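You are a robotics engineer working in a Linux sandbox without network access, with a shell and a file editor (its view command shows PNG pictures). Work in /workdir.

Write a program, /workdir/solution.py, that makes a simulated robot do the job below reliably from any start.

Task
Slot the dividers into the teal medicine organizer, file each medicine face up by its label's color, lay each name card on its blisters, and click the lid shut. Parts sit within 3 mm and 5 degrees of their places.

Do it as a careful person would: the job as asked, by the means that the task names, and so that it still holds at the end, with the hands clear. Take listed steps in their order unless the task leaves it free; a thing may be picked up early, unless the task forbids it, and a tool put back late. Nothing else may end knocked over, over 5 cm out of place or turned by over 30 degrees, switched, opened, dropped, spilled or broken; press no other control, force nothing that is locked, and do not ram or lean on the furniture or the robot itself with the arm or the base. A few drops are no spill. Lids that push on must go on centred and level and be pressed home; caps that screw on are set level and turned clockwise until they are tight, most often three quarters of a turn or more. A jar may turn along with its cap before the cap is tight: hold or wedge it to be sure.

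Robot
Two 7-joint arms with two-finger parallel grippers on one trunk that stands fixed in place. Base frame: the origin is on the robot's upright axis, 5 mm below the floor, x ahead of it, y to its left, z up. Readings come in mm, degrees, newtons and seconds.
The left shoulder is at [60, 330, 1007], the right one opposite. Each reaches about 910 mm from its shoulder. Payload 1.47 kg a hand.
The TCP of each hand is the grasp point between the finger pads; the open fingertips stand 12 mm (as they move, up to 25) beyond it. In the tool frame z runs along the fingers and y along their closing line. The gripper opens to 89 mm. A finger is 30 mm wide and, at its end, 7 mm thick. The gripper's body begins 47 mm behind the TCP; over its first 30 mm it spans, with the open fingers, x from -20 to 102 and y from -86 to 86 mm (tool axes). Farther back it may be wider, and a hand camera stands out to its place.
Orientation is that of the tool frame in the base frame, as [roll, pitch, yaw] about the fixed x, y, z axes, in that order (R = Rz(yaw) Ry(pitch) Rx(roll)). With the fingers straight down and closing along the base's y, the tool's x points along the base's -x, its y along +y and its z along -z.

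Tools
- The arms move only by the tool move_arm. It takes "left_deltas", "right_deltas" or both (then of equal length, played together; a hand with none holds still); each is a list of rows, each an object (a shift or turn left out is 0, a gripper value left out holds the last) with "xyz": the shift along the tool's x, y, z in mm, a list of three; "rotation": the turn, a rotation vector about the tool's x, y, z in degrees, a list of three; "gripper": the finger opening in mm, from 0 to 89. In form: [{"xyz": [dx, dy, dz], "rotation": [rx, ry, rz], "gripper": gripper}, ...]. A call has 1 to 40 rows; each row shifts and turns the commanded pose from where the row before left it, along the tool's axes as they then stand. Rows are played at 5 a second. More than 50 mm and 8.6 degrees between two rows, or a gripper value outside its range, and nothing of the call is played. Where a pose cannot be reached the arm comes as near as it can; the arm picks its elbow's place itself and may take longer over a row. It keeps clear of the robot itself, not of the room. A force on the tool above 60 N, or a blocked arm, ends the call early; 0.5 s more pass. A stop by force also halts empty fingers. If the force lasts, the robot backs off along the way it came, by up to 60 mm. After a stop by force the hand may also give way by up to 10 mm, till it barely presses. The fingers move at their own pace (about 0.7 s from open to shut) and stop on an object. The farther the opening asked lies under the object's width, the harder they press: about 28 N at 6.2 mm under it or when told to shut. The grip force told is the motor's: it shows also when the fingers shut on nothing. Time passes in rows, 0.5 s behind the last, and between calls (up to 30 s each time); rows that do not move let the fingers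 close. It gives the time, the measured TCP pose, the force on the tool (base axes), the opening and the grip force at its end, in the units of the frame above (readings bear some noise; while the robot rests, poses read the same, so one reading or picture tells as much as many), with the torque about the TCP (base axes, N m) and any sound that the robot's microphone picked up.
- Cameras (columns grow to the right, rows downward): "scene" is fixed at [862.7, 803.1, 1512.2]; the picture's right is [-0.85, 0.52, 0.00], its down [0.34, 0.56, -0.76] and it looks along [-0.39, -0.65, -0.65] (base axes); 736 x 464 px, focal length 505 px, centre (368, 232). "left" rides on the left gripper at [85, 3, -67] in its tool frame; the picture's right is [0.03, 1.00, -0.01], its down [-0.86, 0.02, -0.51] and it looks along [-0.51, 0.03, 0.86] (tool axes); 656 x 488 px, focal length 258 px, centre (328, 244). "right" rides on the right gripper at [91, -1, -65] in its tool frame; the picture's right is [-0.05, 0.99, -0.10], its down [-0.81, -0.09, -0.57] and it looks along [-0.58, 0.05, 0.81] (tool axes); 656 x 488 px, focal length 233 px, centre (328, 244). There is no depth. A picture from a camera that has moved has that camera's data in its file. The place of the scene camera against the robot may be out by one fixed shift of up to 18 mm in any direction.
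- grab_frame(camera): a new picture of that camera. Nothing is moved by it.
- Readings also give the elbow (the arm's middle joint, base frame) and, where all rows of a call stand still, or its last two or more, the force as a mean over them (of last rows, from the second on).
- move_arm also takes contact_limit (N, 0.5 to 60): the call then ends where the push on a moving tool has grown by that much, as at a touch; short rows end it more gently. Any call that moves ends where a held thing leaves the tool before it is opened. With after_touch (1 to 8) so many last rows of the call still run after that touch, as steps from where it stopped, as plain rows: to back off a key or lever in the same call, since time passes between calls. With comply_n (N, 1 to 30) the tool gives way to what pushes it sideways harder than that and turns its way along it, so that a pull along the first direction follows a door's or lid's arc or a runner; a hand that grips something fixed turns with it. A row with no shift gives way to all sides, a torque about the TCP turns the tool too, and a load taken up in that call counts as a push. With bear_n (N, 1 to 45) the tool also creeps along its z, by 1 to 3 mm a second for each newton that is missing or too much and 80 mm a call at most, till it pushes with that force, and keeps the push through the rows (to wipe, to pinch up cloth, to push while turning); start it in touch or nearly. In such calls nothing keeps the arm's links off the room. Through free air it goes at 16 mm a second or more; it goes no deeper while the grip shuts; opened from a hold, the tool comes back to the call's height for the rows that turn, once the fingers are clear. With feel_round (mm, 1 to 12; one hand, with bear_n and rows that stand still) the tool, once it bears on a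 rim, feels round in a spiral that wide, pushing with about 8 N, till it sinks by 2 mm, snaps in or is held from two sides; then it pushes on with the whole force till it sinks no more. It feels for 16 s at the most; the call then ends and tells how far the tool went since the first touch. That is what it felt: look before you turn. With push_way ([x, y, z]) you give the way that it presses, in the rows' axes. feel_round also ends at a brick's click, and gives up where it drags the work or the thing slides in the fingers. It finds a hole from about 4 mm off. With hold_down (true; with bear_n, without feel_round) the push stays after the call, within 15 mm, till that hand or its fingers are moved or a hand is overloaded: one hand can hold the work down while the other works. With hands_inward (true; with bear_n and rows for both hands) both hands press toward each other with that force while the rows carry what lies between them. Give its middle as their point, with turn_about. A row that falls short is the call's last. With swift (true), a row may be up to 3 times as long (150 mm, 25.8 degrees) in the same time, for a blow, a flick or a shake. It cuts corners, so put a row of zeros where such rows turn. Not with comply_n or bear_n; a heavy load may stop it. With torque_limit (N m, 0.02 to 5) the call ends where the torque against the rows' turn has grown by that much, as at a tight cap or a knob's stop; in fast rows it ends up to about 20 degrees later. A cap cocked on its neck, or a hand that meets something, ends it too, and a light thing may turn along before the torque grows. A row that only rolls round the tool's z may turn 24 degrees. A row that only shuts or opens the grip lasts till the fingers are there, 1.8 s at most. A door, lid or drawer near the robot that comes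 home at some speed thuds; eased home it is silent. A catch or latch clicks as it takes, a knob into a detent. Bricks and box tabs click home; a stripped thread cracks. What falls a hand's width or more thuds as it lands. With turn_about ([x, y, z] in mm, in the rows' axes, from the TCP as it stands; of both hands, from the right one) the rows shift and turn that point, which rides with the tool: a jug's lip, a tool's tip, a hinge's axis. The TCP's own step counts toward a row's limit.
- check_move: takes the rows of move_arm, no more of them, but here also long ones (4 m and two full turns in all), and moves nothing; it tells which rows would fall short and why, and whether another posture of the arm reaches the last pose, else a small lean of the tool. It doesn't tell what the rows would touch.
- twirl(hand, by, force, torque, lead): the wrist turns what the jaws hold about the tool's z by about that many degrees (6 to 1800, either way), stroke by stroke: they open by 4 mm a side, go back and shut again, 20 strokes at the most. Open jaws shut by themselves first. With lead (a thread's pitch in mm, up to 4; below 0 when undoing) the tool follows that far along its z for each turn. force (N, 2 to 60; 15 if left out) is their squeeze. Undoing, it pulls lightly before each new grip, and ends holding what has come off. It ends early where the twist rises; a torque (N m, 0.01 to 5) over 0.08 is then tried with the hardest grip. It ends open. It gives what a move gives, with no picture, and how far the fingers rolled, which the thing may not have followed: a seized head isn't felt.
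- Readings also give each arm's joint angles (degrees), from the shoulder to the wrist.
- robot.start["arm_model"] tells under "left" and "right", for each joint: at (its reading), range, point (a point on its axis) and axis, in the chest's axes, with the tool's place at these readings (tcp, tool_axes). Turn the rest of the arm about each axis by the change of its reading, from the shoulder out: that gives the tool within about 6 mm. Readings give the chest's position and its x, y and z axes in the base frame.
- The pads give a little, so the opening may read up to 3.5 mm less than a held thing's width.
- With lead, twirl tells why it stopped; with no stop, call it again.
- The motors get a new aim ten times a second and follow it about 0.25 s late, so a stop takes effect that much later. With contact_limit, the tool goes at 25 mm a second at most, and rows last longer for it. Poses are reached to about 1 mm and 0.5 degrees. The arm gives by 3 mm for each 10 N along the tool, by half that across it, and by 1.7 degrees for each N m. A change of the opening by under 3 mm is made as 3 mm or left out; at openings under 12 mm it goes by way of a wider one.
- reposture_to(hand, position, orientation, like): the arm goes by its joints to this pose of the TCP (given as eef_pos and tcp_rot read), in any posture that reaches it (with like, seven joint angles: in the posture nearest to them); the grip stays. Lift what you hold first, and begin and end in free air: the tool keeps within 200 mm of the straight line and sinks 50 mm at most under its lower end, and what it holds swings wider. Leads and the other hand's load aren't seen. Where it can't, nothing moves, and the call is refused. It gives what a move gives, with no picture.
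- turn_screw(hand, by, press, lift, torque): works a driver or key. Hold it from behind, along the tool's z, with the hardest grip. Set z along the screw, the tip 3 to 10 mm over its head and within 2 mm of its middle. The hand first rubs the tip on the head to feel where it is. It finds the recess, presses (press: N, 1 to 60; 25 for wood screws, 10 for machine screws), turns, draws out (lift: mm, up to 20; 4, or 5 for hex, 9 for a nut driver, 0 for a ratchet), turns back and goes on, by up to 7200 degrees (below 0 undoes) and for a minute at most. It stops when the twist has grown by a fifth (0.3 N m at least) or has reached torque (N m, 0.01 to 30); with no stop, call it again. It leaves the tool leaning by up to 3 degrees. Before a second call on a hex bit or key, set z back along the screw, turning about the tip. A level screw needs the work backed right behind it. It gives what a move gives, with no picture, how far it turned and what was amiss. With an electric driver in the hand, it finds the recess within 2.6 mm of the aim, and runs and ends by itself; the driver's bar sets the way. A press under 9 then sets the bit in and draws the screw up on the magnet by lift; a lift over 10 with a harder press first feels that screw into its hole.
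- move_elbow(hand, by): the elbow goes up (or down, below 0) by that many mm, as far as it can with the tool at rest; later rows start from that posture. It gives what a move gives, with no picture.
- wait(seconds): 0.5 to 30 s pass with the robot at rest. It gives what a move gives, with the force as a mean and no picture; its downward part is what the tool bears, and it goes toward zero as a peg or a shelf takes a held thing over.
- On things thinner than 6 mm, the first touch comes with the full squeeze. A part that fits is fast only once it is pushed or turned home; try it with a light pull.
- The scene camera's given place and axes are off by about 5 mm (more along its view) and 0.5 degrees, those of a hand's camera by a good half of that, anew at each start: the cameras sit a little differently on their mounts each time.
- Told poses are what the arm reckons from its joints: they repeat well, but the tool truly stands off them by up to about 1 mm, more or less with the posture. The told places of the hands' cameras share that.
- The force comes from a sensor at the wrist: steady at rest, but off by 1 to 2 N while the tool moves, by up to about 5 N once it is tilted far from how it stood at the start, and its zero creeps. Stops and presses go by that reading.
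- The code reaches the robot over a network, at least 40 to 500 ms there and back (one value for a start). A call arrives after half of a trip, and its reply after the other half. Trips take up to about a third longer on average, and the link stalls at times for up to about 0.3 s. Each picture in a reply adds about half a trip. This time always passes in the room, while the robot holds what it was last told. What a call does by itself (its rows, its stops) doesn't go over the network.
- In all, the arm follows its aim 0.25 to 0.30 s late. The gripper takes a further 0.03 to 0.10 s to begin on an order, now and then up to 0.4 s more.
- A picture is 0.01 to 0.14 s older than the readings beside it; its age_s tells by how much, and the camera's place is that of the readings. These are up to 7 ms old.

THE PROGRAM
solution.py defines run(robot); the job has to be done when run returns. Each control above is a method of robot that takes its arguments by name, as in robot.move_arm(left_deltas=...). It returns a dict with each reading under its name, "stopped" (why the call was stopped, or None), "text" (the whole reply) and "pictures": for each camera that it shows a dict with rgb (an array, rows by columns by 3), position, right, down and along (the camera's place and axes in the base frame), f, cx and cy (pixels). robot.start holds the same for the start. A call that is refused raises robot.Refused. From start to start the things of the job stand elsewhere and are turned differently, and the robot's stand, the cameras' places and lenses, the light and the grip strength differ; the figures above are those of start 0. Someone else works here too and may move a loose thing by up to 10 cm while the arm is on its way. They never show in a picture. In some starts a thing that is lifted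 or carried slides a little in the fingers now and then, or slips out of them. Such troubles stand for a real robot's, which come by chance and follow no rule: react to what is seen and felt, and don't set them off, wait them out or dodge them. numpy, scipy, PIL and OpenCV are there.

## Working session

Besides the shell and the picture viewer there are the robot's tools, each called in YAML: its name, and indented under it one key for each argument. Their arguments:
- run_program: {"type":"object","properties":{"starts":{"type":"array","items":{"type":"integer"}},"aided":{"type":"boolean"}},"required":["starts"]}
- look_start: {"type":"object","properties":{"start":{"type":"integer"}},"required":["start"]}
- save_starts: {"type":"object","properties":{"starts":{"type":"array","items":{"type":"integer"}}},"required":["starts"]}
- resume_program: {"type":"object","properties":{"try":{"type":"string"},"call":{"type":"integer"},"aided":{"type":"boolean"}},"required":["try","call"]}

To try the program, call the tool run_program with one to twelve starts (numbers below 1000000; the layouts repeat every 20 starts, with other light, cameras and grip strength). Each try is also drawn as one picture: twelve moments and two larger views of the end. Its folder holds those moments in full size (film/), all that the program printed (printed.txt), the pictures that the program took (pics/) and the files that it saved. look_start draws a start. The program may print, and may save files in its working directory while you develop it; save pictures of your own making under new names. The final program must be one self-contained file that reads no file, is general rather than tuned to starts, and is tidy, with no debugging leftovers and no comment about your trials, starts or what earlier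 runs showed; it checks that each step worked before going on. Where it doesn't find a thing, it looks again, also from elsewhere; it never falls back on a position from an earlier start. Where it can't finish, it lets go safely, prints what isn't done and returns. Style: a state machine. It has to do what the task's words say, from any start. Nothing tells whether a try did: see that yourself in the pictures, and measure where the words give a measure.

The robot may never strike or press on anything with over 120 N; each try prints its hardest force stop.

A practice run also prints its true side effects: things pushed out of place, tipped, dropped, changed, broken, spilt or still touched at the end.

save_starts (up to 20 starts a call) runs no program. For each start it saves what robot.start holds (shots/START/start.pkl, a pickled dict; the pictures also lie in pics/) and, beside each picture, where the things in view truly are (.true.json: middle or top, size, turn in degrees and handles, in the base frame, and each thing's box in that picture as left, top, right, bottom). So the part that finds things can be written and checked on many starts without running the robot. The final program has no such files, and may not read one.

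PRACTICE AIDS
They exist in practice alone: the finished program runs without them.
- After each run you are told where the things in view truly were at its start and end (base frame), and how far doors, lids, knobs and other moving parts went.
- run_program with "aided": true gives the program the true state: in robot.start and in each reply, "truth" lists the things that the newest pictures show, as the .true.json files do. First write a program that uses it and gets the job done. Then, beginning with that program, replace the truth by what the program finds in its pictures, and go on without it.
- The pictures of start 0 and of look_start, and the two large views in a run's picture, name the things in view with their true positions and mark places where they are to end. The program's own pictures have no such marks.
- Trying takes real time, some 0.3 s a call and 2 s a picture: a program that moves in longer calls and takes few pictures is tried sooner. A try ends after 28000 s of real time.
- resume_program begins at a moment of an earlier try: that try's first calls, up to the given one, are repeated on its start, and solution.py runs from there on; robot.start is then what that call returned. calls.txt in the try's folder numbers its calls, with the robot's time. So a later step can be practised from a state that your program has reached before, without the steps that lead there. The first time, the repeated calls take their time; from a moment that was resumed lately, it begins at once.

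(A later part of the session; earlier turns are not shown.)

```bash
cd /workdir && wc -l dev/src/* && cat dev/src/h_job*
```

```text
  115 dev/src/a_geometry.py
  204 dev/src/b_parts.py
  143 dev/src/c_arm.py
  319 dev/src/d_planner.py
  320 dev/src/e_views.py
  292 dev/src/f_finding.py
  146 dev/src/g_fallen.py
  556 dev/src/h_job.py
 2095 total
# --------------------------------------------------------------------------
# The job, as a state machine
# --------------------------------------------------------------------------

class State(enum.Enum):
    """Each value names the method of Job that does the step and gives the next state."""
    LOCATE = "locate"
    SURVEY = "survey"
    SEARCH = "search"
    CHOOSE = "choose"
    DRAG = "drag"
    APPROACH = "approach"
    GRASP = "grasp"
    HAND_OVER = "hand_over"
    CARRY = "carry"
    PLACE = "place"
    CHECK = "check"
    SWING_LID = "swing_lid"
    LATCH = "latch"
    LET_GO = "let_go"
    RETIRE = "retire"
    END = "end"


# Rounds of looking: x, and y to the arm's side, in the organizer's frame; distance; twist.
TOURS = (((20, 0, 150, 45), (-40, 260, 180, 40), (20, 330, 180, 80),
          (80, 330, 180, 160), (130, 190, 180, 160), (-30, 60, 150, 120)),
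         ((0, 30, 150, 80), (-40, 200, 180, 60), (130, 260, 180, 40),
          (20, 330, 180, 120), (90, 190, 180, 160), (-20, 90, 150, 150)),
         ((-20, -20, 150, 110), (-90, 150, 190, 40), (0, 420, 220, 60),
          (120, 330, 200, 120), (-100, 330, 180, 140), (20, 70, 150, 50)))

# Where a divider is tried along its slot, by how often the slot has refused one.
NUDGES = 0, 0, 2.5, -2.5, 0, 4.5, -4.5

FAILED_FITS = ValueError, cv2.error     # raised where a picture gives a fit nothing to work on


class Job:
    MAX_TRIES = 12      # for one errand
    MAX_LID_TRIES = 10
    MAX_SETBACKS = 25

    def __init__(self, robot):
        self.robot = robot
        self.arms = [Arm(robot, "left"), Arm(robot, "right")]
        self.eyes = {arm: Eye(robot, arm) for arm in self.arms}
        self.tours = {arm: itertools.cycle(TOURS) for arm in self.arms}
        self.scene = Scene()
        self.arm = self.arms[0]     # the one at work
        self.errand = self.thing = self.plan = None
        self.held = None            # the grip that holds the thing
        self.vain_looks = []        # the poses from which the last close look showed nothing
        self.latched = False
        self.setbacks = self.lid_tries = self.pursuits = 0

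    def run(self):
        state = State.LOCATE
        while state is not State.END:
            try:
                state = getattr(self, state.value)()
            except (Setback, self.robot.Refused, *FAILED_FITS) as setback:
                print(f"{state.value}: {setback}")
                self.setbacks += 1
                given_up = self.setbacks > self.MAX_SETBACKS + 2
                state = (State.END if state is State.RETIRE
                         else State.RETIRE if given_up else State.LET_GO)
        undone = [str(e) for e in self.scene.errands if not e.done] + ["lid"] * (not self.latched)
        if not self.scene.errands:
            print("Nothing is done: the organizer and its labels were not made out.")
        elif undone:
            print("Not done: " + ", ".join(undone))
        else:
            print("The organizer is filled and shut.")

    # ---- moving

    def heed(self, stopped):
        if stopped and SLIPPED in stopped:
            self.held = None
            raise Setback(f"the {self.errand} slipped out of the fingers")
        return stopped

    def move(self, path, opening=None, **options):
        """A move that nothing should stop."""
        if stopped := self.heed(self.arm.follow(path, opening, **options)):
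            raise Setback(stopped)

    def feel(self, path, limit, step=5.0):
        """A slow move; tells whether a touch ended it."""
        return bool(self.heed(self.arm.feel(path, limit, step)))

    def route(self, target, opening=None):
        arm = self.arm
        movers = [*gripper_blocks(arm.opening)]
        if opening is not None:
            movers += [*gripper_blocks(opening)]
        if self.held and self.held.arm is arm:
            movers.append(inv(self.held.hold) @ self.thing.kind.block)
        hands = [a.pose @ gripper_blocks(a.opening) for a in self.arms if a is not arm]
        obstacles = np.concatenate([self.scene.obstacles(but=self.held and self.thing), *hands])
        return plan_route(arm, target, np.array(movers), self.scene, obstacles)

    def travel(self, target, opening=None):
        """Takes the working hand through free air to the target."""
        self.move(self.route(target, opening), opening, rest=1)
        if apart(self.arm.pose, target) > 10:
            raise Setback(f"the {self.arm.name} hand fell short")

    def park(self, arm):
        """Takes a hand out of the way, and there straightens an arm that has wound itself up."""
        self.arm, height = arm, self.scene.counter + 260
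        target = arm.pose_at(np.array([*arm.shoulder[:2] + (240, 210 * arm.side), height,
                                       np.clip(arm.stance[3], 60, 300), 0, 0]))
        if apart(arm.pose, target) > 30:
            self.move(self.route(target), rest=1)
        if arm.winding > 20 and arm.pose[2, 3] > height - 35:
            arm.unwind(target)

    def use(self, arm):
        """Sets an arm to work, with the other one parked."""
        for other in sorted(self.arms, key=lambda other: other is not self.arm):
            if other is not arm or (arm.winding > 55 and not self.held):
                self.park(other)
        self.arm = arm

    def withdraw(self):
        if self.arm.pose[2, 3] < self.scene.counter + 230:
            self.arm.feel([backed_off(self.arm.pose, 3), backed_off(self.arm.pose)], 12)

    # ---- looking

    def look(self):
        view = self.eyes[self.arm].look()
        if self.held:
            load = view.tool @ inv(self.held.hold) @ swollen(self.thing.kind.block, 2)
            return view.behind([load])
        return view

    def track_organizer(self, *views):
        """Takes the organizer's pose from some views, if they show it plainly."""
        fit = fit_organizer(views, self.scene)
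        plain = fit.share > 0.5 and fit.count > 80
        if plain:
            self.scene.box = fit.pose
        return plain

    def aside(self, tool, *seen):
        """A clear pose near a tool's pose, and far from those seen from, for one more picture."""
        obstacles, gripper = self.scene.obstacles(), gripper_blocks(60)
        offsets = [(x, y, 25) for x in (-45, 0) for y in (-50, 50)] + [(0, 0, 50)]
        poses = [shift(*moved(turn("z", heading(tool)), offset)) @ tool for offset in offsets]
        return min(poses, key=lambda pose: (
            self.arm.strain(pose) + crowding(clearance(pose @ gripper, obstacles), 15)
            - min(apart(pose, other) for other in (tool, *seen, *self.vain_looks)) / 5
            + apart(pose, self.arm.pose) / 100))

    def examine(self, poses, opening=None):
        """Measures the thing from the poses in turn till it is plain; tells whether it was."""
        scene, thing, views = self.scene, self.thing, []
        for pose in poses:
            if pose is not self.arm.pose:
                self.travel(pose, opening)
            views.append(self.look())
            if len(views) < 2:
                continue
            if scene.contains(thing.pose):
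                self.track_organizer(*(view.behind([thing.block]) for view in views))
            screened = [view.behind(scene.obstacles(but=thing, lid=False)) for view in views]
            if fit := (measure_fallen if thing.fallen else measure)(screened, thing, scene):
                thing.pose, self.vain_looks = fit.pose, []
                return True
        self.vain_looks = poses
        return False

    def vantage(self, arm, point, distance, twist):
        """A pose whose fingers point at the point, leaning no more than the reach asks for."""
        obstacles, gripper = self.scene.obstacles(), gripper_blocks(89)
        axis = turn("z", arm.azimuth(point) - 90)[:2, 0]
        for lean, extra in itertools.product(range(0, 50, 5), (0, 40, 80)):
            pose = backed_off(arm.pose_at(np.array([*point, twist, *axis * lean])), distance + extra)
            if arm.strain(pose) < 4 and clearance(pose @ gripper, obstacles) > 15:
                return pose
        return None

    def tour(self, arm):
        """Pictures of the organizer and of the counter on an arm's side of it."""
        self.use(arm)
        views = []
        for x, y, distance, twist in next(self.tours[arm]):
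            pose = self.vantage(arm, moved(self.scene.box, (x, y * arm.side, 0)), distance, twist)
            if pose is not None:
                self.travel(pose, 89)
                views.append(self.look())
                if len(views) == 1:
                    self.track_organizer(views[0])
        if not views:
            raise Setback(f"the {arm.name} hand cannot get over the work")
        return views

    def take_stock(self, views, fallen=False):
        """Notes the lid's angle and the things that are still to be filed; tells if all are seen."""
        scene = self.scene
        scene.lid = lid_angle(views, scene.box)
        views = [view.behind(scene.box @ ORGANIZER) for view in views]
        scene.things = scene.loose(HOLDER)
        wanted = collections.Counter((e.kind, e.colour) for e in scene.errands if not e.done)
        for (kind, colour), count in wanted.items():
            errands = [e for e in scene.errands if (e.kind, e.colour) == (kind, colour)]
            loose = [thing for thing in find_things(views, kind, colour, scene)
                     if all(scene.offset(thing.pose, e)[0] > 10 for e in errands if e.done)]
            loose = sorted(loose, key=scene.doubts)[:count]
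            if fallen and (len(loose) < count or any(e.tries for e in errands)):
                loose = sorted(with_fallen(views, kind, colour, loose, scene), key=scene.doubts)[:count]
            scene.things += loose
            wanted[kind, colour] -= len(loose)
        if holder := find_holder(views, scene):
            scene.things = [thing for thing in scene.things if thing.kind is not HOLDER] + [holder]
        return not wanted.total()

    def accept(self, thing, errand):
        """Ticks an errand off if its thing was set down by hand and sits in its place."""
        distance, angle = self.scene.offset(thing.pose, errand)
        allowance = 1 + 0.15 * max(0, errand.placings - 1)
        if (errand.set_down and errand.wants(thing)
                and distance < 2.2 * allowance and angle < 4.2 * allowance):
            errand.done = True
            self.scene.things.remove(thing)
            if distance > 3 or angle > 5:
                print(f"The {errand} stays {distance:.1f} mm and {angle:.0f} degrees off its place.")
        return errand.done

    # ---- gripping

    def reach_in(self, grip, tool):
        """Brings the open fingers round the thing; beside a flat one they go down to the ground."""
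        arm = grip.arm
        touched = (self.feel([backed_off(tool, STANDOFF - 15), backed_off(tool, 8)], 4)
                   or self.feel([backed_off(tool, -9 * grip.flat)], 3, 2 if grip.flat else 4))
        if touched and (inv(tool) @ arm.pose)[2, 3] < -3:
            self.scene.shunned.append(tool)
            raise Setback(f"the hand met something on its way to the {self.errand}")
        if grip.flat:
            growth = fingertip(grip.width + 3) - fingertip(arm.opening)
            self.move([backed_off(arm.pose, growth)], grip.width + 3, rest=1)
            self.feel([backed_off(arm.pose, -4)], 3, step=1)

    def shut_on(self, grip):
        """Shuts the fingers on the thing, on a delicate one by small steps."""
        arm, kind, width = grip.arm, self.thing.kind, grip.width
        if kind.gentle:
            for opening in np.arange(width - 0.55, width - 2.5, -0.2):
                arm.grip(opening + 4, opening)
                if arm.squeeze >= kind.gentle:
                    break
        else:
            arm.grip(max(0, width - (4 if grip.flat else 2)))
        if not arm.pinches(width):
            arm.grip(grip.opening)
            self.scene.shunned.append(arm.pose)
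            self.scene.refuted += [self.thing.pose] * (not grip.flat)
            raise Setback(f"the fingers missed the {self.errand}")

    def take(self, grip, pose):
        """Takes the thing, which is at that pose, with a grip."""
        tool = pose @ grip.hold
        self.reach_in(grip, tool)
        self.shut_on(grip)
        error = (inv(tool) @ grip.arm.pose)[:3, 3]
        self.held = replace(grip, hold=grip.hold @ shift(error[0], 0, error[2] * (not grip.flat)))
        self.errand.set_down, self.pursuits = False, 0

    def open_hand(self):
        self.arm.grip(release_opening(self.held.width))
        self.held = None

    def put_back(self):
        """Sets the thing down where it was taken; should that fail, next time under the hand."""
        grip, thing = self.held, self.thing
        tool = thing.pose @ grip.hold
        thing.pose = raised(grip.arm.pose, tool[2, 3] - grip.arm.pose[2, 3]) @ inv(grip.hold)
        self.use(grip.arm)
        if norm((tool - grip.arm.pose)[:2, 3]) > 5:
            self.travel(backed_off(tool))
        self.feel([tool], 4)
        self.open_hand()

    def seated_tool(self):
        """The tool's pose with the thing in its seat."""
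        nudge = NUDGES[self.errand.refusals % len(NUDGES)] * (self.thing.kind is DIVIDER)
        return self.scene.box @ shift(nudge) @ self.plan.seat @ self.held.hold

    def follow_organizer(self):
        self.pursuits += 1
        if self.pursuits > 3:
            raise Setback("the organizer does not stay put")
        return State.CARRY

    # ---- states: finding the things

    def locate(self):
        """Finds the organizer roughly, moving the hands only at their height."""
        views = [eye.first for eye in self.eyes.values()]
        stations = itertools.product(((330, -150), (380, 60), (260, -250)), self.arms)
        while (fit := max(map(find_organizer, views), key=lambda fit: fit.count)).pose is None:
            (ahead, outward), self.arm = next(stations, ((0, 0), self.arm))
            if not ahead:
                return State.END
            stance, arm = self.arm.stance, self.arm
            station = np.array([*arm.shoulder[:2] + (ahead, outward * arm.side), *stance[2:]])
            arm.follow([arm.pose_at(s) for s in np.linspace(stance, station, 8)[1:]], rest=1)
            views = [self.look()]
            arm.follow([arm.pose_at(s) for s in np.linspace(station, stance, 8)[1:]])
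        self.scene.box = fit.pose
        return State.SURVEY

    def survey(self):
        """Tunes both cameras, reads the labels and finds the things."""
        scene, views = self.scene, []
        for arm, eye in self.eyes.items():
            own = self.tour(arm)
            if not eye.find_mount(own):
                raise Setback(f"the {arm.name} camera does not make out its fingers")
            box = find_organizer(own[0]).pose
            if box is None:
                raise Setback(f"the {arm.name} camera does not make out the organizer")
            eye.balance(own[0], box)
            scene.box, scene.labels = box, read_labels(own[0], box) or scene.labels
            self.track_organizer(own[0])
            views += own
        if not scene.labels:
            raise Setback("the labels cannot be read")
        scene.errands = list_errands(scene.labels)
        return State.CHOOSE if self.take_stock(views) else State.SEARCH

    def search(self):
        """Looks round, from ever more places, till all things are seen that are still loose."""
        views = []
        for _ in TOURS:
            for arm in sorted(self.arms, key=lambda arm: arm is not self.arm):
                views += self.tour(arm)
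            if self.take_stock(views, fallen=True):
                break
        return State.CHOOSE

    def choose(self):
        """Picks the next errand of the stage in hand; what lies astray in the organizer is first."""
        scene = self.scene
        for errand in scene.errands:
            any(errand.done or self.accept(thing, errand) for thing in list(scene.things))
        pending = [e for e in scene.errands if not e.done]
        waiting = [e for e in pending if e.stage == pending[0].stage and e.tries < self.MAX_TRIES]
        if not waiting:
            return State.RETIRE if pending else State.SWING_LID
        pairs = [(errand, thing) for errand in waiting[:1 if waiting[0].kind is DIVIDER else None]
                 for thing in scene.things if errand.wants(thing)]
        pairs = [pair for pair in pairs if scene.contains(pair[1].pose)] or pairs
        options = [(plan, errand, thing) for errand, thing in pairs
                   if (plan := plan_errand(self.arms, thing, errand, scene))]
        if options:
            self.plan, self.errand, self.thing = min(options, key=lambda option: (
                not scene.astray(option[2]),
                option[0].cost + 20 * (option[0].grips[0].arm is not self.arm)))
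            self.errand.tries += 1
            awkward = self.plan.cost > 115 and scene.slides(self.thing)
            return State.DRAG if awkward and self.errand.tries % 3 else State.APPROACH
        waiting[0].tries += 3
        for self.errand, self.thing in pairs:
            if scene.slides(self.thing):
                return State.DRAG
        print(f"choose: no {waiting[0]} is seen where a hand can take it")
        return State.SEARCH

    # ---- states: filing one thing

    def drag(self):
        """Slides a thing with the fingertips to where they can get round it."""
        arm, (start, end) = plan_drag(self.arms, self.thing, self.scene)
        self.use(arm)
        self.travel(raised(start), 0)
        if self.feel([raised(start, 40), raised(start, 8)], 3) or self.feel([raised(start, -8)], 3, 1.5):
            self.move([raised(end, arm.pose[2, 3] - end[2, 3])], step=3, bear_n=3)
        self.move([raised(arm.pose)], step=15)
        return State.SEARCH

    def approach(self):
        """Measures the thing from beside its standoff and from there."""
        grip, thing, expected = self.plan.grips[0], self.thing, self.thing.pose
        self.use(grip.arm)
        standoff = backed_off(expected @ grip.hold)
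        beside = self.aside(standoff)
        if not self.examine([beside, standoff, self.aside(standoff, beside)], grip.opening):
            print(f"approach: the {self.errand} is not where it was")
            self.scene.refuted.append(expected)
            return State.SEARCH
        if (self.accept(thing, self.errand)
                or apart(thing.pose, expected) > 7 or askew(thing.pose, expected) > 10):
            return State.CHOOSE
        if apart(self.arm.pose, standoff) > 10:
            self.travel(standoff)
        return State.GRASP

    def grasp(self):
        self.take(self.plan.grips[0], self.thing.pose)
        lifted = raised if self.scene.contains(self.thing.pose) else backed_off
        self.move([lifted(self.arm.pose, distance) for distance in (5, 15, STANDOFF)], step=25)
        if not self.thing.kind.gentle and not self.arm.pinches(self.held.width):
            self.heed(SLIPPED)
        return State.HAND_OVER if self.plan.meetings else State.CARRY

    def hand_over(self):
        """Passes the thing to the other hand, which takes it from another side."""
        giver, taker, thing, plan = self.held, self.plan.grips[1], self.thing, self.plan
        self.travel(plan.meetings[0] @ giver.hold)
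        pose, self.arm = giver.arm.pose @ inv(giver.hold), taker.arm
        self.travel(backed_off(pose @ taker.hold), taker.opening)
        self.take(taker, pose)
        thing.pose = thing.pose @ giver.hold @ inv(taker.hold)      # should it have to be put back
        plan.grips, plan.meetings, self.arm = plan.grips[1:], plan.meetings[1:], giver.arm
        self.arm.grip(giver.opening)
        self.move([backed_off(self.arm.pose)], step=12)
        self.use(taker.arm)
        return State.HAND_OVER if plan.meetings else State.CARRY

    def carry(self):
        """Brings the thing over its seat, and sees from there where the organizer now stands."""
        self.travel(raised(self.seated_tool()))
        if not self.track_organizer(self.look()):
            self.travel(raised(self.seated_tool(), 2 * STANDOFF))
            if not self.track_organizer(self.look()):
                raise Setback("the organizer is not where it was")
        if apart(raised(self.seated_tool()), self.arm.pose) < 7:
            return State.PLACE
        return self.follow_organizer()

    def place(self):
        """Lowers the thing, and lets go if it is down and the organizer has stayed put."""
        arm, scene, tool = self.arm, self.scene, self.seated_tool()
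        self.move([raised(tool, 50)], step=10)
        self.feel([raised(tool, 45), tool], 7 if self.thing.kind is DIVIDER else 4)
        shifted, short = not has_stayed(self.look(), scene), arm.pose[2, 3] - tool[2, 3]
        if shifted or short > 10:
            self.move([raised(arm.pose, STANDOFF - short)], step=10)
            if shifted:
                return self.follow_organizer()
            self.errand.refusals += 1
            raise Setback(f"the {self.errand} does not go down to its seat")
        self.open_hand()
        self.errand.set_down = True
        self.errand.placings += 1
        self.move([raised(arm.pose, height) for height in (4, 12, 26, STANDOFF)], rest=1)
        return State.CHECK

    def check(self):
        """Measures how the thing sits; one that is off its place is taken up again."""
        thing, above = self.thing, self.arm.pose
        thing.pose = self.scene.box @ level(*self.errand.seat[:3, 3], heading(self.plan.seat))
        beside = self.aside(above)
        if not self.examine([above, beside, self.aside(above, beside)]):
            print(f"check: the {self.errand} is not seen in its place")
            return State.SEARCH
        if not self.accept(thing, self.errand):
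            print(f"check: the {self.errand} is off its place")
        return State.CHOOSE

    # ---- states: the lid, and the end

    def swing_lid(self):
        """Takes the lid's edge loosely between the fingers and leads it down."""
        scene = self.scene
        self.lid_tries += 1
        arm, poses = plan_swing(self.arms, scene)
        self.use(arm)
        self.travel(poses[0], 80)
        self.track_organizer(self.look())
        arm, poses = plan_swing([arm], scene)
        self.travel(poses[0])
        for opening, path in ((80, poses[1:3]), (24, poses[3:4]), (24, poses[4:])):
            if arm.feel(path, 6, opening=opening):
                raise Setback("the lid does not swing freely")
        self.move([backed_off(arm.pose, 45)], step=6)
        scene.lid = 3
        return State.LATCH

    def over_lid(self, x, height):
        """The pose with the shut fingertips so high over the middle line of the shut lid."""
        arm, point = self.arm, self.scene.box @ shift(x, 0, LID_TOP + fingertip(0) + height)
        return min((point @ turn("z", yaw) @ DOWN for yaw in (-90, 90)),
                   key=lambda pose: abs(arm.posture(pose)[1] - arm.stance[3]))

    def feel_lid(self):
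        """How far the lid stands above its shut height; None if it is not over the organizer."""
        arm, clicks = self.arm, self.arm.clicks
        self.travel(self.over_lid(-55, 25))
        if not self.feel([self.over_lid(-55, -9)], 3, step=2):
            return None
        if arm.clicks and not clicks:       # a light catch has taken under the mere touch
            return self.feel_lid()
        return arm.pose[2, 3] - self.over_lid(-55, 0)[2, 3]

    def press_lid(self, gape):
        """Presses over the catch, a little harder each time, till it clicks."""
        arm = self.arm
        self.move([self.over_lid(x, gape + 4) for x in (-55, -69)], step=10)
        idle, clicks = arm.support, arm.clicks
        for _ in range(20):
            if arm.push(2.5) or arm.clicks > clicks or arm.support - idle > 52:
                break
        arm.push(-0.6 * max(arm.support - idle, 5))
        self.move([self.over_lid(-69, 20)], step=10)

    def latch(self):
        """Feels that the lid is down, presses it home, and feels that it stays there."""
        scene, arm = self.scene, self.arm
        self.lid_tries += 1
        self.use(arm)
        self.travel(self.over_lid(-60, 80), 0)
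        scene.lid = 3
        self.track_organizer(self.look())
        gape = ajar = self.feel_lid()
        if ajar is not None and (3.2 if arm.clicks else -5) < ajar < 12:
            self.press_lid(ajar)
            gape = self.feel_lid()
        self.move([self.over_lid(-55, 30), self.over_lid(-60, 80)], rest=1)
        if gape is None:
            scene.lid = 100
            print("latch: the lid is not down")
            return State.SEARCH if self.lid_tries < self.MAX_LID_TRIES else State.RETIRE
        pressed = scene.box
        self.track_organizer(self.look())
        if gape > max(3.2, ajar - 4.5) or apart(pressed, scene.box) > 15:
            raise Setback("the lid has not clicked shut")
        self.latched = True
        return State.RETIRE

    def let_go(self):
        """After a setback: puts a held thing back and draws the hand away."""
        if self.held:
            if self.arm is not self.held.arm:
                self.withdraw()
            self.put_back()
        self.withdraw()
        if self.setbacks > self.MAX_SETBACKS or self.lid_tries >= self.MAX_LID_TRIES:
            return State.RETIRE
        if self.lid_tries:
            return State.LATCH
        return State.SEARCH if self.scene.errands else State.SURVEY

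    def retire(self):
        for arm in sorted(self.arms, key=lambda arm: arm is not self.arm):
            self.park(arm)
        return State.END


def run(robot):
    Job(robot).run()
```

```bash
cd /workdir; ls; ls dev; cat dev/L; cat dev/F
```

```text
dev
pics
runs
shots
solution.py
start0
tmp
F
L
aided.py
build.py
cal_all.py
cal_box.py
cal_box2.py
cal_box3.py
cal_fingers.py
cal_mount.py
common.py
data.py
e1.py
e2.py
e3.py
e4.py
ed.py
endchk.py
g1.py
g2.py
g3.py
g4.py
g5.py
hist.py
inject.py
lg.py
lint.py
logged.py
mk_eyes.py
mont.py
moves.py
p1.py
p10.py
p11.py
p12.py
p13.py
p14.py
p2.py
p3.py
p4.py
p5.py
p6.py
p7.py
p8.py
p9.py
pinches.py
post.py
pp.py
resume.py
slides.py
src
summ.py
t_b1.py
t_b2.py
t_b3.py
t_box.py
t_carry.py
t_check.py
t_dec.py
t_div.py
t_div2.py
t_div3.py
t_drops.py
t_fallen.py
t_fallen2.py
t_fdiv.py
t_fill.py
t_hand.py
t_hover.py
t_lost.py
t_meas.py
t_plan.py
t_post.py
t_rel.py
t_ribs.py
t_show.py
t_slide.py
t_stats.py
t_stock.py
t_survey.py
t_tour.py
t_tplan.py
t_tum.py
t_tumble.py
track.py
truth.py
tum.py
vd.py
vlib.py
x_div.py
x_drops.py
x_med.py
x_pinch.py
x_pinch2.py
x_pinch3.py
x_press.py
xlib.py
#!/bin/bash
python3 /workdir/dev/lg.py "$@" | sed 's/ el [0-9]* j.*tw [0-9]*//; s/ e\[.*//' | cut -c1-160
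#!/bin/bash
/workdir/dev/L $1 $2 $3 | grep -v "^-- [cgp]\|pic " | sed 's/STOP.*/STOP/; s/^\([0-9]*\) [0-9.]* /\1 /' | cut -c1-100
```

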